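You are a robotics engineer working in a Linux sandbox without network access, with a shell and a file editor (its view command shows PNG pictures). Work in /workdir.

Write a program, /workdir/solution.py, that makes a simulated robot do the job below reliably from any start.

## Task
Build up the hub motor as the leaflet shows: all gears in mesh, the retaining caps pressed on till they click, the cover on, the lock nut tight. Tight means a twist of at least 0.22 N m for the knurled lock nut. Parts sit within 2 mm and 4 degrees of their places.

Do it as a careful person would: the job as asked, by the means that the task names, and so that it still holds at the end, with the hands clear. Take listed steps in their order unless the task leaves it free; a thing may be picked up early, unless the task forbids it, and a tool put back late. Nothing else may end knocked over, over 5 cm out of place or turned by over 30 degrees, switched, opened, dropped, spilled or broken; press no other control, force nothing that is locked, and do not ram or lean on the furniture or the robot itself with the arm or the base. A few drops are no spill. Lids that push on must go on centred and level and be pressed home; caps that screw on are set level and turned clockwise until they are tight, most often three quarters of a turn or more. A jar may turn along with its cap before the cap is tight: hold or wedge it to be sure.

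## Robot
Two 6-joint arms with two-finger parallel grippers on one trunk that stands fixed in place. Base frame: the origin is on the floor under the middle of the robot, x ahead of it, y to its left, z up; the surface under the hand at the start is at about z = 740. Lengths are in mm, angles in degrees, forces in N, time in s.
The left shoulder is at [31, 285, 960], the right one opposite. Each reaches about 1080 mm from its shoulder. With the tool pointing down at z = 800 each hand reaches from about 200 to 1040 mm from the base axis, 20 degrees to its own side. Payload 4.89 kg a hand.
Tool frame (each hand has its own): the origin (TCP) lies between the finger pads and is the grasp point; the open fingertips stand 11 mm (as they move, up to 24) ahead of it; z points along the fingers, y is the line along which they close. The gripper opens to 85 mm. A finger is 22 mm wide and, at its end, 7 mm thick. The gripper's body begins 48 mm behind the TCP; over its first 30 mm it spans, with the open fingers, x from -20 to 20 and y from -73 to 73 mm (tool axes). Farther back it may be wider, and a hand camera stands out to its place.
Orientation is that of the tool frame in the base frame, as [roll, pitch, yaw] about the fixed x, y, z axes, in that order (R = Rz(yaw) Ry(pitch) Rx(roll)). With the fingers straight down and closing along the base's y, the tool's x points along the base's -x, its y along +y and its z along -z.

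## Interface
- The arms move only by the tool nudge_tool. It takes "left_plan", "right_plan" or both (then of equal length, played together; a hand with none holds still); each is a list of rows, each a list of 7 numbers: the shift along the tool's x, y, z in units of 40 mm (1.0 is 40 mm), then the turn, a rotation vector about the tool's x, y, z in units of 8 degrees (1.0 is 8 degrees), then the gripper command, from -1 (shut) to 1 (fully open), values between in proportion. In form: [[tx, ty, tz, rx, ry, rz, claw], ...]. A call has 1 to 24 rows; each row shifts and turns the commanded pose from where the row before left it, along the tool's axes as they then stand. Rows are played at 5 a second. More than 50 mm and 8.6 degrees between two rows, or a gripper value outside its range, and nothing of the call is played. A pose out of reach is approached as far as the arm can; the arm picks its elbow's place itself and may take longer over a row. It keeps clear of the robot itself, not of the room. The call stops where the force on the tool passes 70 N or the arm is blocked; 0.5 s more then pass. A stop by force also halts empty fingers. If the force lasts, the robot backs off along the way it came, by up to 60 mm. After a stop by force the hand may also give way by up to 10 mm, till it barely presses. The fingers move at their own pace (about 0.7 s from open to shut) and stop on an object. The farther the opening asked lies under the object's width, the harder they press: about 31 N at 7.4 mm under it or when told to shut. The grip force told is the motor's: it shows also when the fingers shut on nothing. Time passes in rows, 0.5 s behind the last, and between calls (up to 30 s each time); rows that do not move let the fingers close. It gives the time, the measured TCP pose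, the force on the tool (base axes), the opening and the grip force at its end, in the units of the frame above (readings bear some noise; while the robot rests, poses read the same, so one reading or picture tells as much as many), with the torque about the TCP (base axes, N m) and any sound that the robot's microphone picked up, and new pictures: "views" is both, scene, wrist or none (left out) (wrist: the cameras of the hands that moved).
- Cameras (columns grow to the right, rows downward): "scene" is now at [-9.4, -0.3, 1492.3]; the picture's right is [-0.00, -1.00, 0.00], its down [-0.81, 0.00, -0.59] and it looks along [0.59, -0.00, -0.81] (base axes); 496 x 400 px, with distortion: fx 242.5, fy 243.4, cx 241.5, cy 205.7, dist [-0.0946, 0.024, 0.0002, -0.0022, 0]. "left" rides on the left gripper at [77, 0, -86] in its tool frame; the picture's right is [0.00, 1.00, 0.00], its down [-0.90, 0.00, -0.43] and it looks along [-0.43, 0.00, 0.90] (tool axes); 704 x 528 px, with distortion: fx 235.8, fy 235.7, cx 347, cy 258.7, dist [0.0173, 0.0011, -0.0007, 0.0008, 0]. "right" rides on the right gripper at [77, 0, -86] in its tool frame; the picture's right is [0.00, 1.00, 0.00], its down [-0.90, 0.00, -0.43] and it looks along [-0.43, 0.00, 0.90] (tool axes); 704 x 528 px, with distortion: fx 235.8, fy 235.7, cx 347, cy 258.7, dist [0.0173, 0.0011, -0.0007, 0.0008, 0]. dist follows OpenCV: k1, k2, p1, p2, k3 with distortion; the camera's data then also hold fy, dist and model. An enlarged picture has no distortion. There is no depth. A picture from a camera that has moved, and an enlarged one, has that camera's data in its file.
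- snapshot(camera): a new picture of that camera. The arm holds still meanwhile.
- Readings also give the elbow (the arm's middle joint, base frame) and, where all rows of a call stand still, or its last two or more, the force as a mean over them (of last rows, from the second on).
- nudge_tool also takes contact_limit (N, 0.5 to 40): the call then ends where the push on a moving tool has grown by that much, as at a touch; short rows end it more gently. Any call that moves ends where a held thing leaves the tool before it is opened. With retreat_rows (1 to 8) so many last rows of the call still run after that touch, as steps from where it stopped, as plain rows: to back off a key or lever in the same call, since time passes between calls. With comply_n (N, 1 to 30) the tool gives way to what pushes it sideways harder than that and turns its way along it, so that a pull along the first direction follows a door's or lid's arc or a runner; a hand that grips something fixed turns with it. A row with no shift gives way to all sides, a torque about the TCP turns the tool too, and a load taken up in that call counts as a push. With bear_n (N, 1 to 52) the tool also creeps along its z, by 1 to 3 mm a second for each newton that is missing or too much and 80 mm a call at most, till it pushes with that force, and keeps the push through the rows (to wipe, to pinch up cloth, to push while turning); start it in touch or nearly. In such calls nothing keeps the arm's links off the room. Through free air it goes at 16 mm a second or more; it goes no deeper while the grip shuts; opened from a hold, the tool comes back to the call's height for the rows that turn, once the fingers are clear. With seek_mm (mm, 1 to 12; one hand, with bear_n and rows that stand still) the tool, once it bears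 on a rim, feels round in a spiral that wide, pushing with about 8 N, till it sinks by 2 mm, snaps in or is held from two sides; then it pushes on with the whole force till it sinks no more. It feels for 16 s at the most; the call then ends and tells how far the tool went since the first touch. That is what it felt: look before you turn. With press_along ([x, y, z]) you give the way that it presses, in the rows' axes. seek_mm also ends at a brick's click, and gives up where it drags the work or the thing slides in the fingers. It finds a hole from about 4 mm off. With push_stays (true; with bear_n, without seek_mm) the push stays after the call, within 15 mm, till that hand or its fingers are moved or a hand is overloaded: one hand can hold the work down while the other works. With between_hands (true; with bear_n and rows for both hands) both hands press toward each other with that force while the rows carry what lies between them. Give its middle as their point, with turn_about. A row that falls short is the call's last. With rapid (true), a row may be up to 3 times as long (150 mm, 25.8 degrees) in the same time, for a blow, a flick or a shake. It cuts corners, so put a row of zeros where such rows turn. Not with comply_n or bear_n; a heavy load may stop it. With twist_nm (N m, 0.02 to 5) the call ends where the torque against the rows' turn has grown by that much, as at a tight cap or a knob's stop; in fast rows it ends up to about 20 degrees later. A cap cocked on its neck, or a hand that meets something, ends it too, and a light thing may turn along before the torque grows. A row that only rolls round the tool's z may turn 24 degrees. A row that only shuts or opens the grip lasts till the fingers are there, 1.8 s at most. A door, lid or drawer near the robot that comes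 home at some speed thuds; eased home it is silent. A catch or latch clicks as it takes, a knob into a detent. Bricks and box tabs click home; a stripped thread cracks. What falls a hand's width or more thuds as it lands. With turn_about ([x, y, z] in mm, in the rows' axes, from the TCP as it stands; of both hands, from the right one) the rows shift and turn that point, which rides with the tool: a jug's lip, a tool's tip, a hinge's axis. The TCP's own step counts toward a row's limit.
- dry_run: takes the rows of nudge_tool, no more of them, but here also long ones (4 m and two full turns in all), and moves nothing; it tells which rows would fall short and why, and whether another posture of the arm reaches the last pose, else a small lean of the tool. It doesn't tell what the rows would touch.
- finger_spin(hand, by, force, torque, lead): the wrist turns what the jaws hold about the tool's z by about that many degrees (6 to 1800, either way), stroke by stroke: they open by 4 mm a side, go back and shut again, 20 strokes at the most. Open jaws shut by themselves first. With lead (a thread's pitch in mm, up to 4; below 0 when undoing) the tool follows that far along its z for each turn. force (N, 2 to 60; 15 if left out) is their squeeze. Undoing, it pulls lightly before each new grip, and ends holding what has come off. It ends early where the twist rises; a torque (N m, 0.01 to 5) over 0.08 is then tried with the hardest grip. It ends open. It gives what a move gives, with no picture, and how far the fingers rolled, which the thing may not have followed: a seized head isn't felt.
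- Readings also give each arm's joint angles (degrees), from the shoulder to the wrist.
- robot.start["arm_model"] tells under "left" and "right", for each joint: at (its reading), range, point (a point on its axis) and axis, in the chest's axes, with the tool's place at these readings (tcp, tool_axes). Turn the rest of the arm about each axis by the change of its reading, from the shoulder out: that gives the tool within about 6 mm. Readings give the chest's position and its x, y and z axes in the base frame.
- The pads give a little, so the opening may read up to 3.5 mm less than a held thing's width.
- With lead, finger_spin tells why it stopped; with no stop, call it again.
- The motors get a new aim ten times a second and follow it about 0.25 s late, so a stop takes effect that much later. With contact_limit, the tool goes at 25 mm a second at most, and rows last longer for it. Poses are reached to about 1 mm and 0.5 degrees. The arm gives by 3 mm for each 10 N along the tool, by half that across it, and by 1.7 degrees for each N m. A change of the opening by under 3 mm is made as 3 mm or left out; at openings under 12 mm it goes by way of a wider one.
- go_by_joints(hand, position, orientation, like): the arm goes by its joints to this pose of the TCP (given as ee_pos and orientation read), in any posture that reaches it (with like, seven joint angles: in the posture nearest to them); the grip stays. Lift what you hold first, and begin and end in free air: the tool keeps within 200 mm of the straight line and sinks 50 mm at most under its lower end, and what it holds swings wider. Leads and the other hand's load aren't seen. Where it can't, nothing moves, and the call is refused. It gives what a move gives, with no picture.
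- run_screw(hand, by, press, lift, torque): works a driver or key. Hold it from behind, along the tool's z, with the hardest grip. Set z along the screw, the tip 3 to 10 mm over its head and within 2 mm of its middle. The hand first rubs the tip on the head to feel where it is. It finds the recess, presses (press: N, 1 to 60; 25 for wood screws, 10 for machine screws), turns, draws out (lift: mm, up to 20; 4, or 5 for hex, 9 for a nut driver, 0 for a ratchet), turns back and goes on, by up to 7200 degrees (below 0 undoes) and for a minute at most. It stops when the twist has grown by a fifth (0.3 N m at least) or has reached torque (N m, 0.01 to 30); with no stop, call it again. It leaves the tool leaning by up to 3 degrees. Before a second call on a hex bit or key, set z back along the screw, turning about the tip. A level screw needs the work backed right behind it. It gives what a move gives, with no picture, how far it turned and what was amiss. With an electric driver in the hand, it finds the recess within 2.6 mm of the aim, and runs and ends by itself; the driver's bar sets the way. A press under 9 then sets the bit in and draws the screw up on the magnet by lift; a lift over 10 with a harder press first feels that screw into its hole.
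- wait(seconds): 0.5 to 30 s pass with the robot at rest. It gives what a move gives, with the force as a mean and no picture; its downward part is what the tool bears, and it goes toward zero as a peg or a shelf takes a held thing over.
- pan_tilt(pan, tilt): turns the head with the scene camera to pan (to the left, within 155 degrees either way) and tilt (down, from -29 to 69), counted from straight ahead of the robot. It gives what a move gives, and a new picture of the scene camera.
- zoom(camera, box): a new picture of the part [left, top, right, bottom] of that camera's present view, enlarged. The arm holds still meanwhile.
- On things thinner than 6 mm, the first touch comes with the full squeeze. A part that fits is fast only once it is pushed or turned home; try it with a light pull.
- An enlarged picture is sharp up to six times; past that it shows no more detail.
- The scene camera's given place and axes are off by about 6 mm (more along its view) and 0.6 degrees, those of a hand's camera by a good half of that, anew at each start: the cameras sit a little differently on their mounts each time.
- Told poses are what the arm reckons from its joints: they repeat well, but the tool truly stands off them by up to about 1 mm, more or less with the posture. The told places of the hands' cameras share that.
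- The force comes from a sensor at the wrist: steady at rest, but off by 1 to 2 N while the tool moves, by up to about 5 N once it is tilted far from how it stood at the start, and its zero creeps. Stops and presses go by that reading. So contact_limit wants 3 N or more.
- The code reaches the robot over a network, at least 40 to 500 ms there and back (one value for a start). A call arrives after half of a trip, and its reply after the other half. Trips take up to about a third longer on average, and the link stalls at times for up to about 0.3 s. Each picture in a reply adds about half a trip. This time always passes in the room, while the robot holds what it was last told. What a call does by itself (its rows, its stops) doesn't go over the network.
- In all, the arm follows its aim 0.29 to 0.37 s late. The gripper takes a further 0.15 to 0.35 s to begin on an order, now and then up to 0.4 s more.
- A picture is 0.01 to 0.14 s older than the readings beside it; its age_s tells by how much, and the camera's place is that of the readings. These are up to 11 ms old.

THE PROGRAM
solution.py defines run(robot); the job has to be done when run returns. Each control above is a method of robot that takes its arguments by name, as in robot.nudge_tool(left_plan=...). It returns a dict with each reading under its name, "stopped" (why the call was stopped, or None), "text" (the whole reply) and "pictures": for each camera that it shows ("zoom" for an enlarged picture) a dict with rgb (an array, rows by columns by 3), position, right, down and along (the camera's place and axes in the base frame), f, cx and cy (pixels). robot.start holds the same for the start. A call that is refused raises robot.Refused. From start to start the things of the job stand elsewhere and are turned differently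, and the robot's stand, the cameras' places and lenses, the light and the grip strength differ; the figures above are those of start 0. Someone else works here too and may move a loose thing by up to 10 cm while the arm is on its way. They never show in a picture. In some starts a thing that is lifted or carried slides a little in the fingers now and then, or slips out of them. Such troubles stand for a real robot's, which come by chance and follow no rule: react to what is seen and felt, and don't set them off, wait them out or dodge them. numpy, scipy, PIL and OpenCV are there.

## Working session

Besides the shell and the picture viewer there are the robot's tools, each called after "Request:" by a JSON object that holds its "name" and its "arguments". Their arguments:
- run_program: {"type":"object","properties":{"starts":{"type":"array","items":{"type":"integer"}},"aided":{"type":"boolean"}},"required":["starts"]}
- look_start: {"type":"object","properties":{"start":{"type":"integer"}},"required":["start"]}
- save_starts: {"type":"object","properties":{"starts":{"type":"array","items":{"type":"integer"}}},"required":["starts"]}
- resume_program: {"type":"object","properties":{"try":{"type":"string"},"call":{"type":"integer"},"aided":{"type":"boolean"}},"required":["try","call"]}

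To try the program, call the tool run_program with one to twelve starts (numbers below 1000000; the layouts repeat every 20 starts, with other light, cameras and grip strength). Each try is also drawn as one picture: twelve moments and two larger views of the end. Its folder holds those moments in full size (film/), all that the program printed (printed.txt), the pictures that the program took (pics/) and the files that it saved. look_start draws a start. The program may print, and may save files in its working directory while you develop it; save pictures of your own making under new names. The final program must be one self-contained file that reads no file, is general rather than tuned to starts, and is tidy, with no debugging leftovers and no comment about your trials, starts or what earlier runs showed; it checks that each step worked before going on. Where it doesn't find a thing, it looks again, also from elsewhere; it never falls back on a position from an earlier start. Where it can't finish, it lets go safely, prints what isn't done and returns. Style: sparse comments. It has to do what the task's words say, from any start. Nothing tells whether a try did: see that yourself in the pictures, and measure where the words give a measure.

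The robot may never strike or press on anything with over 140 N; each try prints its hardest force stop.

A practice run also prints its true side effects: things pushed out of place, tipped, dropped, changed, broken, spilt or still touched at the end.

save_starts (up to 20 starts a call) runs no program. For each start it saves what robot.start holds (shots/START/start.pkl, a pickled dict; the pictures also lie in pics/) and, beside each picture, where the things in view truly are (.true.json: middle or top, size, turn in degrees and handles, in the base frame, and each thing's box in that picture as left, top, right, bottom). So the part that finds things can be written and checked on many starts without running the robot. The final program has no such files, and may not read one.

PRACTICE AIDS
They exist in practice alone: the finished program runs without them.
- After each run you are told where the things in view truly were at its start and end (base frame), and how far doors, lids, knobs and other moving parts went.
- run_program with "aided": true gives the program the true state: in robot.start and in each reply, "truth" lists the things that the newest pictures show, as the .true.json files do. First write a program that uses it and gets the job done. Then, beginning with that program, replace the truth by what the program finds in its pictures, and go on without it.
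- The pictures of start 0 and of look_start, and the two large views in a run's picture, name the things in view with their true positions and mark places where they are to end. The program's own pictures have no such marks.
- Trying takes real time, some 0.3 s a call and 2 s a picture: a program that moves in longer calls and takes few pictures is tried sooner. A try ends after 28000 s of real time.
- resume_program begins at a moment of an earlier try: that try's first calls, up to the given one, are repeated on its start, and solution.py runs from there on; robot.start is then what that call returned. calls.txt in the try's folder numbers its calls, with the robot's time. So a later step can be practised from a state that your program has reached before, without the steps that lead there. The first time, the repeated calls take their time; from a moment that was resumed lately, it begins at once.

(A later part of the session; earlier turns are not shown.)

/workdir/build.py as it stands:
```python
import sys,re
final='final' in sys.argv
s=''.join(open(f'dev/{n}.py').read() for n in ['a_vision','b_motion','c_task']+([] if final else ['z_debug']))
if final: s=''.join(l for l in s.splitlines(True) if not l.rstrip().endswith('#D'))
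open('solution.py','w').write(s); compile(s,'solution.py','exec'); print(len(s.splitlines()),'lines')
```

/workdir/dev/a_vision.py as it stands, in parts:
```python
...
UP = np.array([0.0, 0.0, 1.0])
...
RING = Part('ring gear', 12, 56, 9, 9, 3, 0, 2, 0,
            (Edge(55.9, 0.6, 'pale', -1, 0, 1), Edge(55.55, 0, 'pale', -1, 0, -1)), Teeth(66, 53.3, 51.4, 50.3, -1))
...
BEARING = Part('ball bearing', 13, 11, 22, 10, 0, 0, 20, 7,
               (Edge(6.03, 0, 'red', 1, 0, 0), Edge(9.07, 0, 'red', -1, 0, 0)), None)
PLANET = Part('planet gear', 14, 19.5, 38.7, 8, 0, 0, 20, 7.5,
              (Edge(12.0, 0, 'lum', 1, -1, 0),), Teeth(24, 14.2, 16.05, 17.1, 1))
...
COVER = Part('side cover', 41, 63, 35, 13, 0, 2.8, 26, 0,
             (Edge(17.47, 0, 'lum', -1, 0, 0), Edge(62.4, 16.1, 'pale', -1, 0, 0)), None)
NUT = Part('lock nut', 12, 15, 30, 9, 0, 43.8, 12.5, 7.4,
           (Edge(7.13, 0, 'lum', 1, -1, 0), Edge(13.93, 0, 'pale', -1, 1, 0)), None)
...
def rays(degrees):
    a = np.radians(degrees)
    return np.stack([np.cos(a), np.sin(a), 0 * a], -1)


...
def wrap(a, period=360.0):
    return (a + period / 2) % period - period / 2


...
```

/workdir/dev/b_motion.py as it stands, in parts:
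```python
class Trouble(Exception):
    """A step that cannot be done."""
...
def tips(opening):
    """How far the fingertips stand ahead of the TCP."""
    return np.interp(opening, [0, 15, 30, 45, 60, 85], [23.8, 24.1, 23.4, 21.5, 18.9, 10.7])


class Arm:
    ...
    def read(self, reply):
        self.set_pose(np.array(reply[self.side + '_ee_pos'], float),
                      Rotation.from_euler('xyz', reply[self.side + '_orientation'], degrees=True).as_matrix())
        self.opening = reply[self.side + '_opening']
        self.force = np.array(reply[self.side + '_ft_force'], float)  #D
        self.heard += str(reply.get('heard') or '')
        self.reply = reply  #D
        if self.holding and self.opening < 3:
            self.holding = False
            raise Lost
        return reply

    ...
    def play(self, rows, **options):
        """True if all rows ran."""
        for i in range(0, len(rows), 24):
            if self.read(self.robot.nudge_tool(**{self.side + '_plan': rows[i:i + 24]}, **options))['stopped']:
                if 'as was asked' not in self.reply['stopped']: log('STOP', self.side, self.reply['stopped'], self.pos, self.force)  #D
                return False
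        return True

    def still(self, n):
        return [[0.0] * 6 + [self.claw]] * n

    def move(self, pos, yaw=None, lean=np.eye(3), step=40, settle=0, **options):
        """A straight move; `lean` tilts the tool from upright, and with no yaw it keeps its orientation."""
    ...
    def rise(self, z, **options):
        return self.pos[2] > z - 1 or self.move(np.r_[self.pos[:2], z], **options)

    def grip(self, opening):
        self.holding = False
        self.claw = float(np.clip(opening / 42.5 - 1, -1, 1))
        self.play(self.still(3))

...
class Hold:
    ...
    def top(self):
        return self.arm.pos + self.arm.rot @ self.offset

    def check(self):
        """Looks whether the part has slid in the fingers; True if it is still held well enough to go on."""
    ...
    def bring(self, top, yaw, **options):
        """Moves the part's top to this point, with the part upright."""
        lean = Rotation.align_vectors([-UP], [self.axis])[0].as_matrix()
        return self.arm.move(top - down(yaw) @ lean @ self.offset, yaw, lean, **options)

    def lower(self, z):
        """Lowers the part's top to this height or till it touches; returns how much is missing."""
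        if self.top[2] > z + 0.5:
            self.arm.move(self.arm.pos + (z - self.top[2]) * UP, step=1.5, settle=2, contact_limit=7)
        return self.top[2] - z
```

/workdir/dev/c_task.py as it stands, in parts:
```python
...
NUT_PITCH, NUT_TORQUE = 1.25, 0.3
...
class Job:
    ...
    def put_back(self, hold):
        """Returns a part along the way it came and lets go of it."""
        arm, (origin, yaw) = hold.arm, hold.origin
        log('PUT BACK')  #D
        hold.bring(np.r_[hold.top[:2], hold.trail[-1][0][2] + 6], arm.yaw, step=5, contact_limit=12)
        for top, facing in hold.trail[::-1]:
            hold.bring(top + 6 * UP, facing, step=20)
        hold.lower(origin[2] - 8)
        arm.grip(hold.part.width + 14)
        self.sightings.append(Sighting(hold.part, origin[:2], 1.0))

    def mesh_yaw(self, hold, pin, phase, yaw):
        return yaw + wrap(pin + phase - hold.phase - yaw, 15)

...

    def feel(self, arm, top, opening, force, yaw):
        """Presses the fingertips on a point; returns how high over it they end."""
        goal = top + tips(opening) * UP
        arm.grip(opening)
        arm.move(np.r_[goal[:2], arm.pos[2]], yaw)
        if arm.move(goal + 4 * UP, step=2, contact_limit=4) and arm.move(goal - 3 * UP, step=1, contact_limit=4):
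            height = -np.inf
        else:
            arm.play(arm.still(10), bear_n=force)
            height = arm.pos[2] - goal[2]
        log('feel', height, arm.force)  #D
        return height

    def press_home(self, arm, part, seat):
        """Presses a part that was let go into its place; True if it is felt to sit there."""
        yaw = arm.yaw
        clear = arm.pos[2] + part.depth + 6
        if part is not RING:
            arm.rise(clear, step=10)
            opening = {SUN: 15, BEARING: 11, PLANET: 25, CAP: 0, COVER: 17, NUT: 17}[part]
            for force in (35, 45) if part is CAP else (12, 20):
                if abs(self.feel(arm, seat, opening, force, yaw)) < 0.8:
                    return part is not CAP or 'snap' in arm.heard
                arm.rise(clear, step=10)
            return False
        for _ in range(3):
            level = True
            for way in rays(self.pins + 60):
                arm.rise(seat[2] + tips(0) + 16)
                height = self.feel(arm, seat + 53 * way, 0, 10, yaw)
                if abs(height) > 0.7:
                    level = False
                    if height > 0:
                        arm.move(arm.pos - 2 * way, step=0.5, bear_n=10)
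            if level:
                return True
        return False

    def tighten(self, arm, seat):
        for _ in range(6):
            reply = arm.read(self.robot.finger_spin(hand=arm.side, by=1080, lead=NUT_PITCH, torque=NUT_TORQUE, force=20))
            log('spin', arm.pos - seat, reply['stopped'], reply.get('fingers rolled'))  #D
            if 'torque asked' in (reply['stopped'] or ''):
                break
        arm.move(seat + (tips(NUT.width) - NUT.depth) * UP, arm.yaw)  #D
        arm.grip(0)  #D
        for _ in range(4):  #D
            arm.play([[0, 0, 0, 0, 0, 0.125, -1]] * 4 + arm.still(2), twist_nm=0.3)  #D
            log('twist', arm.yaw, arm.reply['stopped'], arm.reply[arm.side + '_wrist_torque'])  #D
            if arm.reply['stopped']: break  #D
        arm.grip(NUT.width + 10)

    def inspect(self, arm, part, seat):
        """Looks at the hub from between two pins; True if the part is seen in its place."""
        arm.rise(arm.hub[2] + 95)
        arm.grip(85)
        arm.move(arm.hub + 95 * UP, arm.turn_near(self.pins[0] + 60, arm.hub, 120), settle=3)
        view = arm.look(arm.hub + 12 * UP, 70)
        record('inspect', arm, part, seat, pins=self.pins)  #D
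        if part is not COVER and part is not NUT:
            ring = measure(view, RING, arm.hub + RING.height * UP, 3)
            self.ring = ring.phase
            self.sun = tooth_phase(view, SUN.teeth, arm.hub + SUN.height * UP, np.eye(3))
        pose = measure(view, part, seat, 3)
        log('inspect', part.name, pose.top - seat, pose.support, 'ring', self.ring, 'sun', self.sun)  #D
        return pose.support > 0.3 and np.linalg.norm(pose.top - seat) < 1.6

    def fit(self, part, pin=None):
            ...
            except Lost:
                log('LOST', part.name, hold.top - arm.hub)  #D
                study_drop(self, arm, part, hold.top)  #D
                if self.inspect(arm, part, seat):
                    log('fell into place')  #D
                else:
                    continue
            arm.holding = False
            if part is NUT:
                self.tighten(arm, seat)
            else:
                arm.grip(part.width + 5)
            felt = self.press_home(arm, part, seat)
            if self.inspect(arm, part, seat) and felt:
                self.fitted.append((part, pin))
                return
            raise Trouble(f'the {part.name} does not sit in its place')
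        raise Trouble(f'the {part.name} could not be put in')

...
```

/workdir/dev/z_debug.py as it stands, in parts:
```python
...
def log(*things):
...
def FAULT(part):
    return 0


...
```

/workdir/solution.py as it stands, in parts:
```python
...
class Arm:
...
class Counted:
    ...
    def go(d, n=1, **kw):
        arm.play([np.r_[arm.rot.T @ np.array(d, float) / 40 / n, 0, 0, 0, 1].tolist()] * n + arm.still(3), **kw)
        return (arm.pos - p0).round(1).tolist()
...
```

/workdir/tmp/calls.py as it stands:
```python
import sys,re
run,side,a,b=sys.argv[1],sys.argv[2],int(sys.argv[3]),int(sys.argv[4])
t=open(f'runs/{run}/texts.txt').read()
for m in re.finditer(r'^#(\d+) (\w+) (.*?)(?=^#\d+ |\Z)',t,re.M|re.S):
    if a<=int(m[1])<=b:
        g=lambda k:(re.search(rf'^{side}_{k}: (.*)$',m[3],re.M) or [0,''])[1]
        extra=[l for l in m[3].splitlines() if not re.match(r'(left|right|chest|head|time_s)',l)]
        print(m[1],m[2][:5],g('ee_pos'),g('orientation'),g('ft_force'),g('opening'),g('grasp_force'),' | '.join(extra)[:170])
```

```bash
cd /workdir && python3 - <<'E'
s=open('dev/c_task.py').read()
a=s.index("    def mesh_yaw("); b=s.index("    def feel(")
s=s[:a]+'''    def mesh_yaws(self, hold, pin, yaw):
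        """The yaws near this one at which a planet's teeth fit into the sun gear and into the ring gear."""
        ring = yaw + wrap(pin - (66 * (pin - self.ring) / 360 + 0.5) * 15 - hold.phase - yaw, 15)
        sun = ring + wrap(pin + (18 * (pin - self.sun) / 360 + 0.5) * 15 - hold.phase - ring, 15)
        return ring if any(part is PLANET for part, _ in self.fitted) else sun, ring

    def insert(self, hold, seat, pin, yaw):
        """Lowers the part into its place; True once it is far enough in to be let go."""
        arm, part = hold.arm, hold.part
        over = seat + (part.entry + 5) * UP
        for _ in range(4):
            hold.bring(over, yaw, step=8, settle=2, contact_limit=10)
            if not hold.check():
                return False
            if part is PLANET:
                first, yaw = self.mesh_yaws(hold, pin, yaw)
                hold.aim(over, first)
                if not hold.sink(seat[2] + 15):
                    continue
                hold.aim(np.r_[seat[:2], hold.top[2]], yaw)
            else:
                hold.aim(over + FAULT(part), yaw)
            log('over', hold.top - seat, arm.force)  #D
            done = hold.sink(seat[2] + part.release)
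            log('down', hold.top - seat, arm.force, done)  #D
            if done:
                return True
        return False

'''+s[b:]
s=s.replace('''        yaw = arm.yaw
        clear = arm.pos[2] + part.depth + 6
''','''        yaw = arm.yaw
        clear = max(arm.pos[2] + part.depth, seat[2] + tips(0)) + 6
''')
a=s.index("    def tighten("); b=s.index("    def inspect(")
s=s[:a]+'''    def tighten(self, arm, seat):
        """Spins the nut down; True once it withstands the twist."""
        for _ in range(8):
            reply = self.robot.finger_spin(hand=arm.side, by=1080, lead=NUT_PITCH, torque=NUT_TORQUE, force=20)
            arm.read(reply)
            log('spin', arm.pos - seat, reply['stopped'], reply.get('fingers rolled'))  #D
            if reply['stopped']:
                arm.grip(0)
                arm.play([[0, 0, 0, 0, 0, 1 / 8, arm.claw]] * 20 + arm.still(2), twist_nm=NUT_TORQUE)
                twist = -arm.torque[2]
                arm.grip(NUT.width + 10)
                twist += arm.torque[2]
                log('twist', twist, arm.yaw)  #D
                if twist > 0.25:
                    return True
        return False

'''+s[b:]
s=s.replace('''            if part is NUT:
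                self.tighten(arm, seat)
            else:
                arm.grip(part.width + 5)
''','''            if part is not NUT:
                arm.grip(part.width + 5)
            elif not self.tighten(arm, seat):
                raise Trouble('the lock nut does not get tight')
''')
open('dev/c_task.py','w').write(s)

s=open('dev/b_motion.py').read()
s=s.replace('''        self.force = np''','''        self.torque = reply[self.side + '_wrist_torque']
        self.force = np''')
a=s.index("    def lower(self, z)")
s=s[:a]+'''    def aim(self, top, yaw):
        for _ in range(3):
            self.bring(top, yaw, settle=2)
            if np.abs(self.top - top)[:2].max() < 0.6:
                break

    def lower(self, z, force):
        """Lowers the part's top to this height or till it touches; returns how much is missing."""
        if self.top[2] > z + 0.5:
            self.arm.move(self.arm.pos + (z - self.top[2]) * UP, step=1.5, settle=2, contact_limit=force)
        return self.top[2] - z

    def sink(self, z):
        """Lowers the part to this height, feeling for the way in where it catches."""
        arm = self.arm
        rests = self.part in (RING, COVER, NUT)
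        for attempt, force in enumerate((7, 12, 10, 10)):
            if attempt > 1 and self.part is PLANET:
                self.jiggle(4 * attempt - 4)
            elif attempt == 2:
                arm.play(arm.still(5), bear_n=8, seek_mm=4)
            if self.lower(z - 1.5 * rests, force) < 1.3 + 2 * rests or 'snap' in arm.heard:
                return 'snap' in arm.heard or rests or arm.rise(arm.pos[2] + z - self.top[2], contact_limit=15) or True
            log('CAUGHT', self.part.name, attempt, self.top[2] - z, arm.force)  #D
        return False

    def jiggle(self, degrees):
        """Turns a gear to and fro and round a small circle under a light push."""
        k = np.arange(17) / 16
        path = np.c_[rays(720 * k)[:, :2] * np.sin(np.pi * k)[:, None] / 40, np.minimum(k * 16, 1) / 20,
                     0 * k, 0 * k, np.sin(2 * np.pi * k) * degrees / 8]
        self.arm.play([step + [self.arm.claw] for step in np.diff(path, axis=0).tolist()])
'''
s=s.replace('''                return 'snap' in arm.heard or rests or arm.rise(arm.pos[2] + z - self.top[2], contact_limit=15) or True
''','''                if self.part is BEARING:
                    arm.rise(arm.pos[2] + z - self.top[2], contact_limit=15)
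                return True
''')
open('dev/b_motion.py','w').write(s)
s=open('dev/c_task.py').read()
s=s.replace("hold.lower(origin[2] - 8)","hold.lower(origin[2] - 8, 5)")
open('dev/c_task.py','w').write(s)
E
python3 build.py
```

```text
949 lines
```

Request:
{"name": "run_program", "arguments": {"starts": [23,29,30,31,32,33,34,35], "aided": true}}

```text
start 23: the program ran to its end; ended at 1351 s after 557 calls; force stops 0; side effects: none; picture: runs/012_start23/film.png
truly, at the start (base frame, mm): ring gear middle [549.0, 60.0, 746.0], turned -100.0 degrees; sun gear middle [654.0, 198.0, 749.0], turned -77.0 degrees; ball bearing middle [366.0, -86.0, 746.0], turned -148.0 degrees; planet gear middle [428.0, -31.0, 747.0], turned -67.0 degrees; ball bearing middle [515.0, -468.0, 746.0], turned -25.0 degrees; planet gear middle [680.0, -438.0, 747.0], turned -152.0 degrees; ball bearing middle [680.0, -131.0, 746.0], turned 91.0 degrees; planet gear middle [648.0, -231.0, 747.0], turned -71.0 degrees; side cover middle [375.0, 143.0, 760.0], turned -19.0 degrees; retaining cap middle [682.0, 22.0, 744.0], turned -150.0 degrees; retaining cap middle [393.0, -301.0, 744.0], turned 31.0 degrees; retaining cap middle [455.0, -223.0, 744.0], turned 20.0 degrees; knurled lock nut middle [676.0, 96.0, 746.0], turned 103.0 degrees; leaflet middle [878.0, -150.0, 873.0], turned -90.0 degrees
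truly, at the end (base frame, mm): ring gear middle [556.0, -100.0, 808.0], turned -120.0 degrees; sun gear middle [557.0, -100.0, 811.0], turned -77.0 degrees; ball bearing middle [587.0, -100.0, 808.0], turned -151.0 degrees; planet gear middle [540.0, -72.0, 809.0], turned -67.0 degrees; planet gear middle [540.0, -127.0, 809.0], turned -159.0 degrees; ball bearing middle [540.0, -127.0, 808.0], turned 144.0 degrees; planet gear middle [587.0, -100.0, 809.0], turned -69.0 degrees; side cover middle [556.0, -100.0, 825.0], turned -24.0 degrees; retaining cap middle [588.0, -100.0, 821.0], turned -149.0 degrees; retaining cap middle [540.0, -127.0, 821.0], turned 29.0 degrees; retaining cap middle [540.0, -73.0, 821.0], turned 36.0 degrees; knurled lock nut middle [556.0, -100.0, 852.0], turned 89.0 degrees
Not finished: the lock nut does not get tight.

start 29: the program ran to its end; ended at 1021 s after 545 calls; force stops 0; side effects: none; picture: runs/012_start29/film.png
truly, at the start (base frame, mm): ring gear middle [486.0, 271.0, 746.0], turned -142.0 degrees; sun gear middle [622.0, 228.0, 749.0], turned 35.0 degrees; ball bearing middle [376.0, -17.0, 746.0], turned 78.0 degrees; planet gear middle [684.0, -207.0, 747.0], turned -147.0 degrees; ball bearing middle [622.0, -208.0, 746.0], turned -139.0 degrees; planet gear middle [389.0, 79.0, 747.0], turned 135.0 degrees; ball bearing middle [442.0, 143.0, 746.0], turned 90.0 degrees; planet gear middle [705.0, 24.0, 747.0], turned 147.0 degrees; side cover middle [640.0, 454.0, 760.0], turned -26.0 degrees; retaining cap middle [716.0, 82.0, 744.0], turned -71.0 degrees; retaining cap middle [464.0, -304.0, 744.0], turned 98.0 degrees; retaining cap middle [710.0, -149.0, 744.0], turned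 -165.0 degrees; knurled lock nut middle [661.0, 287.0, 746.0], turned 179.0 degrees; leaflet middle [873.0, 4.0, 873.0], turned -89.0 degrees
truly, at the end (base frame, mm): ring gear middle [556.0, 50.0, 808.0], turned -142.0 degrees; sun gear middle [556.0, 50.0, 811.0], turned 39.0 degrees; planet gear middle [540.0, 22.0, 809.0], turned -142.0 degrees; ball bearing middle [587.0, 50.0, 808.0], turned 92.0 degrees; planet gear middle [587.0, 50.0, 809.0], turned 113.0 degrees; side cover middle [556.0, 50.0, 825.0], turned -26.0 degrees; retaining cap middle [588.0, 50.0, 821.0], turned -71.0 degrees; retaining cap middle [540.0, 77.0, 821.0], turned -163.0 degrees; knurled lock nut middle [556.0, 50.0, 852.0], turned 168.0 degrees; battery cell middle [541.0, -670.0, 781.0], turned -90.0 degrees; battery cell middle [591.0, -670.0, 781.0], turned -90.0 degrees; battery cell middle [541.0, -720.0, 781.0], turned -90.0 degrees; battery cell middle [591.0, -720.0, 781.0], turned -90.0 degrees; cell block middle [566.0, -720.0, 752.0], turned -90.0 degrees; battery cell middle [541.0, -770.0, 781.0], turned -90.0 degrees; battery cell middle [591.0, -770.0, 781.0], turned -90.0 degrees
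The hub motor is built up.

start 30: the program ran to its end; ended at 1062 s after 550 calls; force stops 0; side effects: none; picture: runs/012_start30/film.png
truly, at the start (base frame, mm): ring gear middle [385.0, 73.0, 746.0], turned -7.0 degrees; sun gear middle [663.0, 131.0, 749.0], turned -120.0 degrees; ball bearing middle [386.0, -75.0, 746.0], turned -48.0 degrees; planet gear middle [409.0, -255.0, 747.0], turned 123.0 degrees; ball bearing middle [665.0, -243.0, 746.0], turned -107.0 degrees; planet gear middle [649.0, -172.0, 747.0], turned -47.0 degrees; ball bearing middle [479.0, -170.0, 746.0], turned -50.0 degrees; planet gear middle [694.0, 42.0, 747.0], turned -114.0 degrees; side cover middle [644.0, 258.0, 760.0], turned -14.0 degrees; retaining cap middle [338.0, -99.0, 744.0], turned -5.0 degrees; retaining cap middle [598.0, -233.0, 744.0], turned 160.0 degrees; retaining cap middle [704.0, -316.0, 744.0], turned -103.0 degrees; knurled lock nut middle [792.0, 345.0, 746.0], turned -44.0 degrees; leaflet middle [870.0, 10.0, 873.0], turned -90.0 degrees
truly, at the end (base frame, mm): ring gear middle [556.0, 50.0, 808.0], turned -5.0 degrees; sun gear middle [556.0, 50.0, 811.0], turned -139.0 degrees; ball bearing middle [540.0, 77.0, 808.0], turned -83.0 degrees; planet gear middle [541.0, 22.0, 809.0], turned 127.0 degrees; ball bearing middle [587.0, 50.0, 808.0], turned -106.0 degrees; planet gear middle [540.0, 78.0, 809.0], turned -53.0 degrees; ball bearing middle [540.0, 23.0, 808.0], turned -53.0 degrees; planet gear middle [588.0, 50.0, 809.0], turned -113.0 degrees; side cover middle [557.0, 50.0, 825.0], turned -14.0 degrees; retaining cap middle [540.0, 77.0, 821.0], turned -5.0 degrees; retaining cap middle [588.0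, 50.0, 821.0], turned 161.0 degrees; retaining cap middle [540.0, 23.0, 821.0], turned -104.0 degrees; knurled lock nut middle [556.0, 50.0, 852.0], turned -57.0 degrees; battery cell middle [541.0, -670.0, 781.0], turned -90.0 degrees; battery cell middle [591.0, -670.0, 781.0], turned -90.0 degrees; battery cell middle [541.0, -720.0, 781.0], turned -90.0 degrees
The hub motor is built up.

start 31: the program ran to its end; ended at 682 s after 362 calls; force stops 0; side effects: none; picture: runs/012_start31/film.png
truly, at the start (base frame, mm): ring gear middle [578.0, 112.0, 746.0], turned 19.0 degrees; sun gear middle [701.0, 317.0, 749.0], turned 72.0 degrees; ball bearing middle [751.0, -337.0, 746.0], turned -21.0 degrees; planet gear middle [494.0, -204.0, 747.0], turned 55.0 degrees; ball bearing middle [752.0, -260.0, 746.0], turned -151.0 degrees; planet gear middle [611.0, -151.0, 747.0], turned 163.0 degrees; ball bearing middle [590.0, -215.0, 746.0], turned 20.0 degrees; planet gear middle [766.0, -32.0, 747.0], turned -44.0 degrees; side cover middle [764.0, 155.0, 760.0], turned -111.0 degrees; retaining cap middle [485.0, 6.0, 744.0], turned -43.0 degrees; retaining cap middle [751.0, -165.0, 744.0], turned -86.0 degrees; retaining cap middle [367.0, -277.0, 744.0], turned 155.0 degrees; knurled lock nut middle [534.0, 282.0, 746.0], turned -33.0 degrees
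truly, at the end (base frame, mm): ring gear middle [606.0, -50.0, 808.0], turned -6.0 degrees; sun gear middle [606.0, -50.0, 811.0], turned 80.0 degrees; ball bearing middle [590.0, -77.0, 808.0], turned -20.0 degrees; planet gear middle [590.0, -23.0, 809.0], turned 52.0 degrees; ball bearing middle [637.0, -50.0, 808.0], turned -152.0 degrees; planet gear middle [611.0, -151.0, 747.0], turned 163.0 degrees; ball bearing middle [590.0, -23.0, 808.0], turned 21.0 degrees; planet gear middle [638.0, -50.0, 809.0], turned -39.0 degrees; side cover middle [764.0, 155.0, 760.0], turned -111.0 degrees; retaining cap middle [485.0, 6.0, 744.0], turned -43.0 degrees; retaining cap middle [751.0, -165.0, 744.0], turned -86.0 degrees; retaining cap middle [367.0, -277.0, 744.0], turned 155.0 degrees; knurled lock nut middle [534.0, 282.0, 746.0], turned -33.0 degrees; battery cell middle [591.0, -770.0, 781.0], turned -90.0 degrees
LOST ball bearing at [  58. -110.   -6.] [([72.0, -142.0, -57.0], 0), ([31.0, -1.0, 5.0], 0), ([-17.0, -166.0, -57.0], 0)]
Not finished: no planet gear was found.

start 32: the program ran to its end; ended at 1035 s after 536 calls; force stops 0; side effects: none; picture: runs/012_start32/film.png
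truly, at the start (base frame, mm): ring gear middle [591.0, 220.0, 746.0], turned -90.0 degrees; sun gear middle [449.0, 165.0, 749.0], turned 105.0 degrees; ball bearing middle [592.0, -227.0, 746.0], turned -14.0 degrees; planet gear middle [690.0, -45.0, 747.0], turned -156.0 degrees; ball bearing middle [727.0, -162.0, 746.0], turned -126.0 degrees; planet gear middle [485.0, -36.0, 747.0], turned 115.0 degrees; ball bearing middle [591.0, -143.0, 746.0], turned 149.0 degrees; planet gear middle [584.0, -83.0, 747.0], turned 139.0 degrees; side cover middle [743.0, 236.0, 760.0], turned -102.0 degrees; retaining cap middle [783.0, -252.0, 744.0], turned -23.0 degrees; retaining cap middle [655.0, -203.0, 744.0], turned -167.0 degrees; retaining cap middle [651.0, -264.0, 744.0], turned -49.0 degrees; knurled lock nut middle [749.0, 56.0, 746.0], turned -168.0 degrees
truly, at the end (base frame, mm): ring gear middle [606.0, 50.0, 808.0], turned -109.0 degrees; sun gear middle [606.0, 50.0, 811.0], turned 100.0 degrees; ball bearing middle [590.0, 23.0, 808.0], turned -15.0 degrees; planet gear middle [638.0, 50.0, 809.0], turned -83.0 degrees; ball bearing middle [638.0, 50.0, 808.0], turned -125.0 degrees; planet gear middle [590.0, 77.0, 809.0], turned 68.0 degrees; ball bearing middle [590.0, 77.0, 808.0], turned 151.0 degrees; planet gear middle [590.0, 23.0, 809.0], turned 142.0 degrees; side cover middle [606.0, 51.0, 825.0], turned -102.0 degrees; retaining cap middle [590.0, 23.0, 821.0], turned -22.0 degrees; retaining cap middle [638.0, 50.0, 821.0], turned 164.0 degrees; retaining cap middle [590.0, 77.0, 821.0], turned -49.0 degrees; knurled lock nut middle [606.0, 50.0, 852.0], turned -179.0 degrees; battery cell middle [591.0, -670.0, 781.0], turned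 -90.0 degrees; battery cell middle [641.0, -670.0, 781.0], turned -90.0 degrees; battery cell middle [591.0, -720.0, 781.0], turned -90.0 degrees
The hub motor is built up.

start 33: the program ran to its end; ended at 1478 s after 578 calls; force stops 0; side effects: none; picture: runs/012_start33/film.png
truly, at the start (base frame, mm): ring gear middle [608.0, 195.0, 746.0], turned 142.0 degrees; sun gear middle [524.0, -11.0, 749.0], turned 3.0 degrees; ball bearing middle [562.0, -254.0, 746.0], turned -20.0 degrees; planet gear middle [575.0, -180.0, 747.0], turned 62.0 degrees; ball bearing middle [722.0, -406.0, 746.0], turned 113.0 degrees; planet gear middle [642.0, -226.0, 747.0], turned -27.0 degrees; ball bearing middle [713.0, -204.0, 746.0], turned 110.0 degrees; planet gear middle [721.0, -345.0, 747.0], turned 76.0 degrees; side cover middle [774.0, 229.0, 760.0], turned -7.0 degrees; retaining cap middle [667.0, 83.0, 744.0], turned 75.0 degrees; retaining cap middle [777.0, -35.0, 744.0], turned 117.0 degrees; retaining cap middle [783.0, -409.0, 744.0], turned 135.0 degrees; knurled lock nut middle [748.0, 80.0, 746.0], turned 96.0 degrees
truly, at the end (base frame, mm): ring gear middle [655.0, -50.0, 808.0], turned 144.0 degrees; sun gear middle [656.0, -50.0, 811.0], turned -18.0 degrees; ball bearing middle [640.0, -23.0, 808.0], turned -13.0 degrees; planet gear middle [641.0, -22.0, 809.0], turned 79.0 degrees; ball bearing middle [640.0, -77.0, 808.0], turned 120.0 degrees; planet gear middle [688.0, -51.0, 809.0], turned -14.0 degrees; ball bearing middle [687.0, -50.0, 808.0], turned 113.0 degrees; planet gear middle [641.0, -77.0, 809.0], turned 84.0 degrees; side cover middle [656.0, -50.0, 825.0], turned -7.0 degrees; retaining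 cap middle [688.0, -50.0, 821.0], turned 19.0 degrees; retaining cap middle [640.0, -77.0, 821.0], turned 35.0 degrees; retaining cap middle [640.0, -23.0, 821.0], turned 136.0 degrees; knurled lock nut middle [656.0, -50.0, 852.0], turned 83.0 degrees
Not finished: the lock nut does not get tight.

start 34: the program ran to its end; ended at 1204 s after 667 calls; force stops 0; side effects: none; picture: runs/012_start34/film.png
truly, at the start (base frame, mm): ring gear middle [378.0, 120.0, 746.0], turned 141.0 degrees; sun gear middle [541.0, 343.0, 749.0], turned 63.0 degrees; ball bearing middle [538.0, -336.0, 746.0], turned -20.0 degrees; planet gear middle [686.0, -37.0, 747.0], turned -136.0 degrees; ball bearing middle [643.0, -334.0, 746.0], turned 159.0 degrees; planet gear middle [656.0, -175.0, 747.0], turned 136.0 degrees; ball bearing middle [724.0, -222.0, 746.0], turned -41.0 degrees; planet gear middle [462.0, -139.0, 747.0], turned -142.0 degrees; side cover middle [657.0, 184.0, 760.0], turned -83.0 degrees; retaining cap middle [607.0, -280.0, 744.0], turned 93.0 degrees; retaining cap middle [351.0, -92.0, 744.0], turned -78.0 degrees; retaining cap middle [528.0, -184.0, 744.0], turned 159.0 degrees; knurled lock nut middle [647.0, 365.0, 746.0], turned -42.0 degrees
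truly, at the end (base frame, mm): ring gear middle [556.0, 0.0, 808.0], turned 142.0 degrees; sun gear middle [556.0, 0.0, 811.0], turned 57.0 degrees; ball bearing middle [540.0, -27.0, 808.0], turned -39.0 degrees; planet gear middle [588.0, 0.0, 809.0], turned -142.0 degrees; ball bearing middle [540.0, 27.0, 808.0], turned 165.0 degrees; planet gear middle [540.0, 27.0, 809.0], turned 144.0 degrees; ball bearing middle [588.0, 0.0, 808.0], turned -41.0 degrees; planet gear middle [540.0, -27.0, 809.0], turned -141.0 degrees; side cover middle [556.0, 0.0, 825.0], turned -81.0 degrees; retaining cap middle [540.0, -27.0, 821.0], turned 95.0 degrees; retaining cap middle [540.0, 27.0, 821.0], turned -77.0 degrees; retaining cap middle [588.0, 0.0, 821.0], turned 160.0 degrees; knurled lock nut middle [556.0, 0.0, 852.0], turned -56.0 degrees; battery cell middle [541.0, -720.0, 781.0], turned -90.0 degrees; battery cell middle [591.0, -720.0, 781.0], turned -90.0 degrees; battery cell middle [541.0, -770.0, 781.0], turned -90.0 degrees
LOST ring gear at [-178.  120.  -24.] [([-178.0, 117.0, -56.0], 0)]
LOST ball bearing at [  85. -334.   -7.] [([-18.0, -336.0, -56.0], 0), ([86.0, -335.0, -56.0], 0), ([32.0, 0.0, 6.0], 0)]
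LOST ball bearing at [ -10. -185.   -8.] [([-21.0, -226.0, -56.0], 0), ([86.0, -335.0, -56.0], 0), ([32.0, 0.0, 6.0], 0)]
LOST planet gear at [ -75. -108.  -21.] [([31.0, 0.0, 7.0], 0), ([100.0, -175.0, -55.0], 0), ([-80.0, -122.0, -55.0], 0)]
LOST side cover at [101. 186.   6.] [([94.0, 180.0, -42.0], 0)]
The hub motor is built up.

start 35: the program ran to its end; ended at 1535 s after 562 calls; force stops 0; side effects: none; picture: runs/012_start35/film.png
truly, at the start (base frame, mm): ring gear middle [605.0, 427.0, 746.0], turned -175.0 degrees; sun gear middle [502.0, 306.0, 749.0], turned -13.0 degrees; ball bearing middle [655.0, -248.0, 746.0], turned -136.0 degrees; planet gear middle [809.0, -27.0, 747.0], turned -2.0 degrees; ball bearing middle [811.0, -115.0, 746.0], turned 20.0 degrees; planet gear middle [695.0, -105.0, 747.0], turned 32.0 degrees; ball bearing middle [854.0, -255.0, 746.0], turned -28.0 degrees; planet gear middle [607.0, -311.0, 747.0], turned -76.0 degrees; side cover middle [750.0, 274.0, 760.0], turned 83.0 degrees; retaining cap middle [757.0, -114.0, 744.0], turned 79.0 degrees; retaining cap middle [500.0, -182.0, 744.0], turned -34.0 degrees; retaining cap middle [777.0, 117.0, 744.0], turned 74.0 degrees; knurled lock nut middle [648.0, 163.0, 746.0], turned 51.0 degrees
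truly, at the end (base frame, mm): ring gear middle [656.0, 50.0, 808.0], turned -175.0 degrees; sun gear middle [656.0, 50.0, 811.0], turned -19.0 degrees; ball bearing middle [640.0, 23.0, 808.0], turned -135.0 degrees; planet gear middle [688.0, 50.0, 809.0], turned -7.0 degrees; ball bearing middle [687.0, 50.0, 808.0], turned 22.0 degrees; planet gear middle [641.0, 23.0, 809.0], turned 52.0 degrees; ball bearing middle [640.0, 77.0, 808.0], turned -30.0 degrees; planet gear middle [640.0, 77.0, 809.0], turned -84.0 degrees; side cover middle [656.0, 50.0, 825.0], turned 82.0 degrees; retaining cap middle [640.0, 77.0, 821.0], turned 80.0 degrees; retaining cap middle [640.0, 23.0, 821.0], turned -38.0 degrees; retaining cap middle [688.0, 50.0, 821.0], turned 74.0 degrees; knurled lock nut middle [656.0, 50.0, 852.0], turned 116.0 degrees; battery cell middle [641.0, -670.0, 781.0], turned -90.0 degrees; battery cell middle [691.0, -670.0, 781.0], turned -90.0 degrees; battery cell middle [641.0, -720.0, 781.0], turned -90.0 degrees
Not finished: the lock nut does not get tight.
```

```bash
cd /workdir && for s in 23 29 30 33 35; do echo == $s; grep -E "twist|spin" runs/012_start$s/log.txt | cut -c1-130 | head -9; done; echo; grep -E "CAUGHT|SLID|STOP|MISS|PUT" runs/012_start*/log.txt | grep -v "torque grew" | cut -c10-190; echo; tail -22 runs/012_start31/log.txt | cut -c1-220
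```

```text
== 23
#529 t1098 spin [-0.39 0.46 18.30] None 1080.00
#530 t1167 spin [-0.29 0.56 16.80] None 910.00
#531 t1195 spin [0.01 0.66 16.70] the twist at the wrist rose to the torque asked for 131.00
#534 t1200 twist 0.18 -136.60
#535 t1215 spin [0.11 0.66 16.80] the twist at the wrist rose to the torque asked for 10.00
#538 t1221 twist 0.20 -151.30
#539 t1235 spin [0.31 0.66 16.90] the twist at the wrist rose to the torque asked for 0.00
#542 t1247 twist -0.14 -176.00
#543 t1270 spin [0.71 -0.04 17.20] the twist at the wrist rose to the torque asked for 0.00
== 29
#527 t896 spin [0.15 0.20 18.40] None 1080.00
#528 t960 spin [-0.75 0.40 16.50] None 900.00
#529 t995 spin [-0.25 0.40 16.20] the twist at the wrist rose to the torque asked for 181.00
#532 t1000 twist 0.26 -25.80
== 30
#524 t897 spin [-0.28 0.22 18.90] None 1080.00
#525 t963 spin [-0.08 0.22 16.70] None 900.00
#526 t999 spin [0.32 0.22 16.50] the twist at the wrist rose to the torque asked for 186.00
#529 t1005 twist -0.04 -27.80
#530 t1018 spin [0.42 0.02 16.50] the twist at the wrist rose to the torque asked for 0.00
#533 t1024 twist 0.18 -33.10
#534 t1037 spin [0.42 -0.18 16.50] the twist at the wrist rose to the torque asked for 0.00
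#537 t1042 twist 0.29 -33.80
== 33
#550 t1164 spin [-0.77 0.03 18.40] None 1080.00
#551 t1232 spin [0.13 0.13 15.80] None 900.00
#552 t1302 spin [-0.37 -0.07 15.60] the twist at the wrist rose to the torque asked for 367.00
#555 t1308 twist 0.24 -34.40
#556 t1322 spin [-0.27 -0.17 15.70] the twist at the wrist rose to the torque asked for 0.00
#559 t1328 twist 0.18 -49.90
#560 t1356 spin [-0.07 -0.07 15.90] the twist at the wrist rose to the torque asked for 131.00
#563 t1368 twist -0.11 -37.60
#564 t1382 spin [0.13 -0.77 15.90] the twist at the wrist rose to the torque asked for 0.00
== 35
#537 t1147 spin [0.24 -0.03 18.80] None 1070.00
#538 t1214 spin [0.34 -0.23 17.00] None 900.00
#539 t1282 spin [0.64 -0.63 16.50] None 457.00
#540 t1329 spin [0.34 -0.53 17.00] the twist at the wrist rose to the torque asked for 142.00
#543 t1336 twist 0.07 -54.30
#544 t1353 spin [0.14 -0.23 17.10] the twist at the wrist rose to the torque asked for 42.00
#547 t1364 twist 0.14 -56.00
#548 t1380 spin [0.24 -0.13 17.10] the twist at the wrist rose to the torque asked for 34.00
#551 t1393 twist -0.26 -57.60

start23/log.txt:#228 t460 SLID ball bearing [0.28 0.02 2.20] [1.31 -0.03] 1.16
start23/log.txt:#264 t525 SLID planet gear [0.01 0.00 -1.91] [-0.57 -0.06] 1.04
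start23/log.txt:#347 t684 CAUGHT planet gear 0 4.25 [-0.10 1.30 0.20]
start23/log.txt:#490 t954 SLID side cover [-0.03 0.00 2.62] [0.30 0.16] 1.20
start29/log.txt:#196 t320 CAUGHT ball bearing 0 11.94 [-1.20 -0.10 -0.20]
start30/log.txt:#344 t555 CAUGHT planet gear 0 3.91 [-0.40 0.80 0.00]
start30/log.txt:#453 t719 CAUGHT retaining cap 0 1.48 [-0.20 2.70 1.90]
start31/log.txt:#115 t225 SLID sun gear [-0.09 -0.05 3.93] [-1.20 -0.35] 0.98
start32/log.txt:#196 t330 CAUGHT ball bearing 0 11.47 [-2.60 0.50 -1.30]
start32/log.txt:#482 t785 CAUGHT side cover 0 27.74 [-1.10 0.50 -2.90]
start33/log.txt:#340 t677 CAUGHT planet gear 0 3.08 [-0.70 -0.60 1.80]
start33/log.txt:#341 t679 CAUGHT planet gear 1 2.98 [-2.00 -1.60 7.90]
start33/log.txt:#345 t688 CAUGHT planet gear 0 7.17 [0.40 -0.40 1.80]
start33/log.txt:#346 t691 CAUGHT planet gear 1 7.08 [0.70 0.10 2.20]
start33/log.txt:#348 t697 CAUGHT planet gear 2 7.08 [0.10 -0.10 2.10]
start33/log.txt:#350 t703 CAUGHT planet gear 3 7.28 [-0.60 0.30 0.40]
start33/log.txt:#352 t705 SLID planet gear [1.04 -0.02 -0.33] [10.00 -0.13] 1.07
start33/log.txt:#354 t711 CAUGHT planet gear 0 2.75 [0.00 -0.70 1.50]
start33/log.txt:#355 t713 CAUGHT planet gear 1 2.73 [-1.70 -1.60 7.90]
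start33/log.txt:#358 t721 CAUGHT planet gear 0 4.38 [-0.30 -0.70 1.00]
start34/log.txt:#400 t635 CAUGHT planet gear 0 4.55 [0.70 -0.70 0.10]
start34/log.txt:#542 t850 SLID retaining cap [-0.22 0.00 -2.33] [0.01 -0.12] 0.95
start35/log.txt:#459 t925 SLID retaining cap [-0.00 -0.00 1.93] [0.83 -0.45] 0.80
start35/log.txt:#499 t1000 SLID side cover [0.03 -0.01 5.22] [0.22 0.03] 1.27

#288 t540 over [0.31 0.41 14.92] [0.20 0.00 -0.80]
#289 t542 down [0.31 0.11 7.42] [0.20 0.40 -0.40] True
#296 t556 feel -0.23 [-2.80 -1.50 12.70]
#300 t563 inspect planet gear [0.32 0.35 0.00] 0.81 ring -0.37 sun -0.78
#303 t568 survey right [494.80 -203.67 932.09] [('pla', [495.0, -204.0], 0.91)]
#307 t576 hover planet gear -60.00 [0.35 0.29 0.00] 0.95
#311 t583 grasp planet gear 38.40 [-0.92 0.70 13.37] sup 0.83 bias [0.05 0.01 -0.10]
#311 t583 carry 27 -74.19
#319 t595 hold planet gear 38.40 [0.01 0.01 -0.00] sup 1.04 -0.11
#323 t601 hold planet gear 38.40 [-0.01 0.00 0.00] sup 1.05 -0.16
#327 t609 over [-0.12 -0.34 14.93] [0.90 0.90 0.30]
#328 t611 down [0.08 -0.34 7.73] [0.30 0.40 -0.10] True
#335 t626 feel -0.43 [-0.30 0.90 12.00]
#339 t634 inspect planet gear [-0.08 0.50 0.00] 0.79 ring -0.26 sun -0.53
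#343 t643 survey left [476.34 150.70 1059.67] [('loc', [534.0, 281.0], 0.96), ('ret', [484.0, 8.0], 0.93)]
#345 t647 survey left [726.41 150.52 1060.65] [('sid', [763.0, 154.0], 0.95)]
#348 t654 survey right [476.04 -248.86 1060.33] [('ret', [484.0, 2.0], 0.96), ('ret', [367.0, -276.0], 0.95)]
#350 t658 survey right [727.22 -248.55 1059.11] [('ret', [750.0, -166.0], 0.95)]
#353 t664 survey left [477.22 351.01 1060.47] [('loc', [532.0, 282.0], 0.98)]
#355 t668 survey left [726.44 351.21 1060.18] [('sid', [763.0, 156.0], 0.96)]
#358 t674 survey right [477.29 -448.39 1061.09] [('ret', [367.0, -280.0], 0.97)]
#360 t678 survey right [726.04 -448.41 1060.14] [('ret', [750.0, -170.0], 0.96)]
```

```bash
cd /workdir && sed -i "s/g('ft_force'),g('opening')/g('ft_force'),g('wrist_torque'),g('opening')/" tmp/calls.py && python3 tmp/calls.py 012_start33 left 548 574 | cut -c1-230; echo; python3 tmp/calls.py 012_start35 left 536 552 | cut -c1-230
```

```text
548 nudge [657.3, -50.0, 889.3] [179.9, 0.3, -179.9] [0.5, -0.4, 0.6] [0.03, 0.07, 0.03] 29.7 26.9 
549 nudge [657.5, -49.8, 879.7] [179.9, 0.3, -179.9] [0.8, -0.5, 0.8] [0.09, 0.13, 0.03] 29.7 26.9 stopped in row 9 (left hand): the force on the tool changed by as much as was asked; the commanded pose now lies on the row's line,
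550 finge [656.1, -49.9, 876.5] [180.0, -0.3, 0.2] [0.6, -0.9, 0.8] [0.11, 0.08, 0.02] 44.8 0.1 fingers rolled: 1080.0 | strokes: 7
551 finge [657.0, -49.8, 873.9] [-179.7, -0.4, 0.6] [0.8, -0.5, 0.9] [0.04, 0.09, 0.0] 44.8 0.1 fingers rolled: 900.0 | strokes: 6
552 finge [656.5, -50.0, 873.7] [179.9, -0.3, 145.8] [1.0, -0.6, 0.7] [0.05, 0.13, 0.01] 44.8 0.1 fingers rolled: 367.0 | strokes: 8 | stopped: the twist at the wrist rose to the torque asked for
553 nudge [656.5, -50.0, 873.8] [179.9, -0.3, 145.8] [0.7, -1.3, 0.7] [-0.1, 0.21, 0.08] 30.0 26.7 
554 nudge [656.6, -50.0, 873.7] [179.9, -0.3, 144.9] [0.9, -0.6, 0.6] [0.06, 0.1, -0.23] 30.0 26.7 stopped in row 3 (left hand): the torque grew by the amount asked; the commanded pose is now the measured one
555 nudge [656.6, -50.0, 873.7] [179.9, -0.3, 145.6] [0.9, -0.6, 0.7] [0.05, 0.12, 0.01] 40.9 0.0 
556 finge [656.6, -50.1, 873.8] [180.0, -0.3, 130.8] [0.8, -0.5, 0.5] [0.02, 0.1, 0.01] 45.1 0.0 fingers rolled: 0.0 | strokes: 2 | stopped: the twist at the wrist rose to the torque asked for
557 nudge [656.6, -50.1, 873.8] [180.0, -0.3, 130.8] [0.3, -0.5, 1.0] [0.19, -0.01, 0.0] 29.7 27.1 
558 nudge [656.6, -50.1, 873.8] [180.0, -0.3, 129.4] [0.9, -0.8, 0.8] [0.09, 0.11, -0.18] 29.7 26.8 stopped in row 4 (left hand): the torque grew by the amount asked; the commanded pose is now the measured one
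559 nudge [656.6, -50.1, 873.8] [180.0, -0.3, 130.1] [1.0, -1.0, 0.6] [0.1, 0.14, 0.0] 40.0 0.1 
560 finge [656.8, -50.0, 874.0] [179.9, -0.1, 162.6] [1.0, -0.8, 0.7] [0.09, 0.14, 0.01] 45.1 0.0 fingers rolled: 131.0 | strokes: 4 | stopped: the twist at the wrist rose to the torque asked for
561 nudge [656.8, -50.0, 874.1] [179.9, -0.1, 162.6] [0.8, -1.3, 1.1] [-0.1, 0.23, 0.07] 30.0 26.9 
562 nudge [656.9, -50.3, 874.0] [180.0, -0.1, 143.0] [0.7, -1.0, 1.1] [0.21, -0.02, 0.1] 30.0 26.9 
563 nudge [656.9, -50.3, 874.0] [-180.0, -0.1, 142.4] [0.9, -0.5, 1.1] [0.04, 0.12, -0.01] 39.5 0.1 
564 finge [657.0, -50.7, 874.0] [-179.9, 0.0, 128.5] [0.3, -0.4, 0.8] [0.03, 0.03, 0.0] 45.1 0.0 fingers rolled: 0.0 | strokes: 2 | stopped: the twist at the wrist rose to the torque asked for
565 nudge [657.0, -50.7, 874.0] [-179.9, 0.0, 128.5] [-0.7, -0.4, 1.9] [0.18, -0.05, -0.04] 29.7 26.6 
566 nudge [656.9, -50.7, 874.0] [-179.9, 0.0, 125.2] [2.3, -0.2, 1.0] [0.02, 0.06, -0.07] 30.0 26.9 stopped in row 5 (left hand): the torque grew by the amount asked; the commanded pose is now the measured one
567 nudge [656.9, -50.7, 874.0] [-179.9, 0.0, 125.3] [0.7, -0.7, 1.3] [0.07, 0.08, 0.01] 40.0 0.1 
568 finge [657.1, -50.1, 875.0] [179.9, 0.1, 166.1] [0.8, -0.2, 0.6] [0.01, 0.1, 0.0] 44.8 0.0 fingers rolled: 132.0 | strokes: 5 | stopped: the twist at the wrist rose to the torque asked for
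569 nudge [657.1, -50.1, 875.0] [179.9, 0.1, 166.1] [0.4, -0.8, 0.9] [-0.14, 0.14, 0.04] 29.7 26.9 
570 nudge [657.2, -50.2, 874.9] [-180.0, 0.1, 159.7] [0.9, -0.9, 1.0] [0.25, 0.03, -0.06] 30.0 26.3 stopped in row 8 (left hand): the torque grew by the amount asked; the commanded pose is now the measured one
571 nudge [657.2, -50.2, 874.9] [180.0, 0.1, 159.9] [0.7, -0.9, 0.7] [0.11, 0.08, 0.01] 40.0 0.1 
572 finge [655.8, -49.8, 875.0] [179.8, 0.1, 165.1] [0.8, -0.9, 0.8] [0.1, 0.08, -0.01] 44.8 0.0 fingers rolled: 172.0 | strokes: 4 | stopped: the twist at the wrist rose to the torque asked for
573 nudge [655.8, -49.8, 875.0] [179.8, 0.1, 165.2] [1.2, -1.1, 0.7] [-0.12, 0.22, 0.05] 29.7 26.9 
574 nudge [655.8, -49.8, 875.0] [179.8, 0.1, 162.6] [0.8, -1.0, 0.7] [0.07, 0.1, -0.2] 29.7 26.9 stopped in row 4 (left hand): the torque grew by the amount asked; the commanded pose is now the measured one

536 nudge [655.3, 50.0, 879.3] [179.8, 0.3, -180.0] [-0.1, 0.2, -0.1] [-0.01, -0.04, 0.03] 29.5 22.7 stopped in row 10 (left hand): the force on the tool changed by as much as was asked; the commanded pose now lies on the row's li
537 finge [655.9, 50.2, 876.6] [180.0, -0.3, 10.4] [-0.3, 0.1, -0.9] [-0.01, -0.04, 0.01] 44.9 0.0 fingers rolled: 1070.0 | strokes: 7
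538 finge [656.0, 50.0, 874.8] [180.0, -0.5, 10.8] [0.0, 0.2, -0.6] [-0.02, 0.0, 0.02] 44.9 0.0 fingers rolled: 900.0 | strokes: 6
539 finge [656.3, 49.6, 874.3] [179.5, 0.1, 146.0] [-0.5, 0.5, -0.7] [-0.07, -0.06, 0.01] 44.9 0.0 fingers rolled: 457.0 | strokes: 7
540 finge [656.0, 49.7, 874.8] [179.5, 0.1, 130.1] [-0.3, -0.1, -1.4] [0.02, -0.04, 0.02] 44.9 0.2 fingers rolled: 142.0 | strokes: 6 | stopped: the twist at the wrist rose to the torque asked for
541 nudge [656.0, 49.7, 874.8] [179.5, 0.1, 130.1] [-1.2, -0.1, -0.2] [0.05, 0.0, -0.02] 29.5 22.6 
542 nudge [656.0, 49.7, 874.8] [179.6, 0.1, 125.7] [-1.8, 0.3, 0.1] [0.06, -0.16, -0.04] 29.5 23.3 stopped in row 6 (left hand): the torque grew by the amount asked; the commanded pose is now the measured one
543 nudge [656.0, 49.8, 874.8] [179.6, 0.1, 125.7] [-0.8, -0.1, -0.6] [0.02, -0.13, 0.03] 40.0 0.0 
544 finge [655.8, 50.0, 874.9] [179.7, 0.3, 141.8] [0.1, -0.1, -1.1] [0.01, 0.0, 0.03] 44.9 0.1 fingers rolled: 42.0 | strokes: 2 | stopped: the twist at the wrist rose to the torque asked for
545 nudge [655.8, 50.0, 875.0] [179.7, 0.3, 141.9] [-0.3, -0.6, -0.8] [0.01, -0.07, -0.09] 30.0 23.0 
546 nudge [655.8, 50.1, 875.0] [179.7, 0.2, 123.9] [0.0, 0.1, -0.8] [0.0, -0.02, -0.12] 30.0 22.8 stopped in row 20 (left hand): the torque grew by the amount asked; the commanded pose is now the measured one
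547 nudge [655.8, 50.1, 875.0] [179.7, 0.2, 124.0] [-0.7, -0.1, -1.0] [0.02, -0.1, 0.02] 40.0 0.0 
548 finge [655.9, 50.1, 874.9] [-180.0, 0.5, 142.4] [-0.1, -0.4, -0.4] [0.05, -0.02, 0.02] 44.9 0.0 fingers rolled: 34.0 | strokes: 2 | stopped: the twist at the wrist rose to the torque asked for
549 nudge [655.9, 50.1, 875.0] [-180.0, 0.5, 142.4] [0.3, 0.3, -0.2] [-0.07, 0.11, 0.08] 29.5 22.7 
550 nudge [655.8, 50.2, 875.0] [180.0, 0.5, 123.0] [0.7, -0.8, -1.1] [0.05, 0.03, 0.27] 30.0 22.9 
551 nudge [655.8, 50.2, 875.0] [-180.0, 0.5, 122.4] [-0.6, -0.5, -1.0] [0.09, -0.08, 0.01] 40.0 0.1 
552 finge [656.0, 50.3, 875.3] [-179.1, 0.4, 162.2] [-0.6, 0.1, 0.0] [-0.02, -0.1, 0.01] 45.1 0.2 fingers rolled: 352.0 | strokes: 8 | stopped: the twist at the wrist rose to the torque asked for
```

```bash
cd /workdir && cat > dev/mk.py <<'E'
"""python3 dev/mk.py FILE : dev build + FILE appended (FILE defines run)"""
import sys
s=''.join(open(f'dev/{n}.py').read() for n in ['a_vision','b_motion','c_task','z_debug'])+'''

class Resumed(Counted):
    def __init__(self, robot):
        super().__init__(robot)
        self.start = dict(robot.nudge_tool(left_plan=[[0] * 6 + [CLAWS[0]]], right_plan=[[0] * 6 + [CLAWS[1]]], views='both'))
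'''+open(sys.argv[1]).read()
open('solution.py','w').write(s); compile(s,'s','exec')
E
cat > dev/x_nut.py <<'E'

CLAWS = (0.05, 1)
def run(robot):
    robot = Resumed(robot)
    arm = Arm(robot, 'left'); arm.claw = 0.05
    def nut():
        r = robot.snapshot(camera='left')
        return [t for t in r['truth'] if 'nut' in t['name']][0]
    print(nut(), arm.pos, arm.yaw)
    arm.move(np.r_[arm.pos[:2], 871], arm.yaw + 60, settle=2)
    def sweep(n, d):
        arm.grip(0); out = []
        for _ in range(n):
            arm.play([[0, 0, 0, 0, 0, d / 8, -1]] + arm.still(2), views='wrist')
            t = [t for t in arm.reply['truth'] if 'nut' in t['name']][0]
            out.append(f"{arm.yaw:.0f}/{t['yaw']:.0f}/{arm.torque[2]:.2f}/{arm.opening}")
        arm.grip(42)
        print(' '.join(out), 'free', arm.torque[2], nut()['yaw'])
    sweep(24, 2)
    sweep(16, -2)
    sweep(24, 2)
E
python3 dev/mk.py dev/x_nut.py; grep -n finger_spin runs/012_start35/calls.txt | head -4
```

```text
537:537 1146.6 s finger_spin
538:538 1214.2 s finger_spin
539:539 1281.6 s finger_spin
540:540 1329.1 s finger_spin
```

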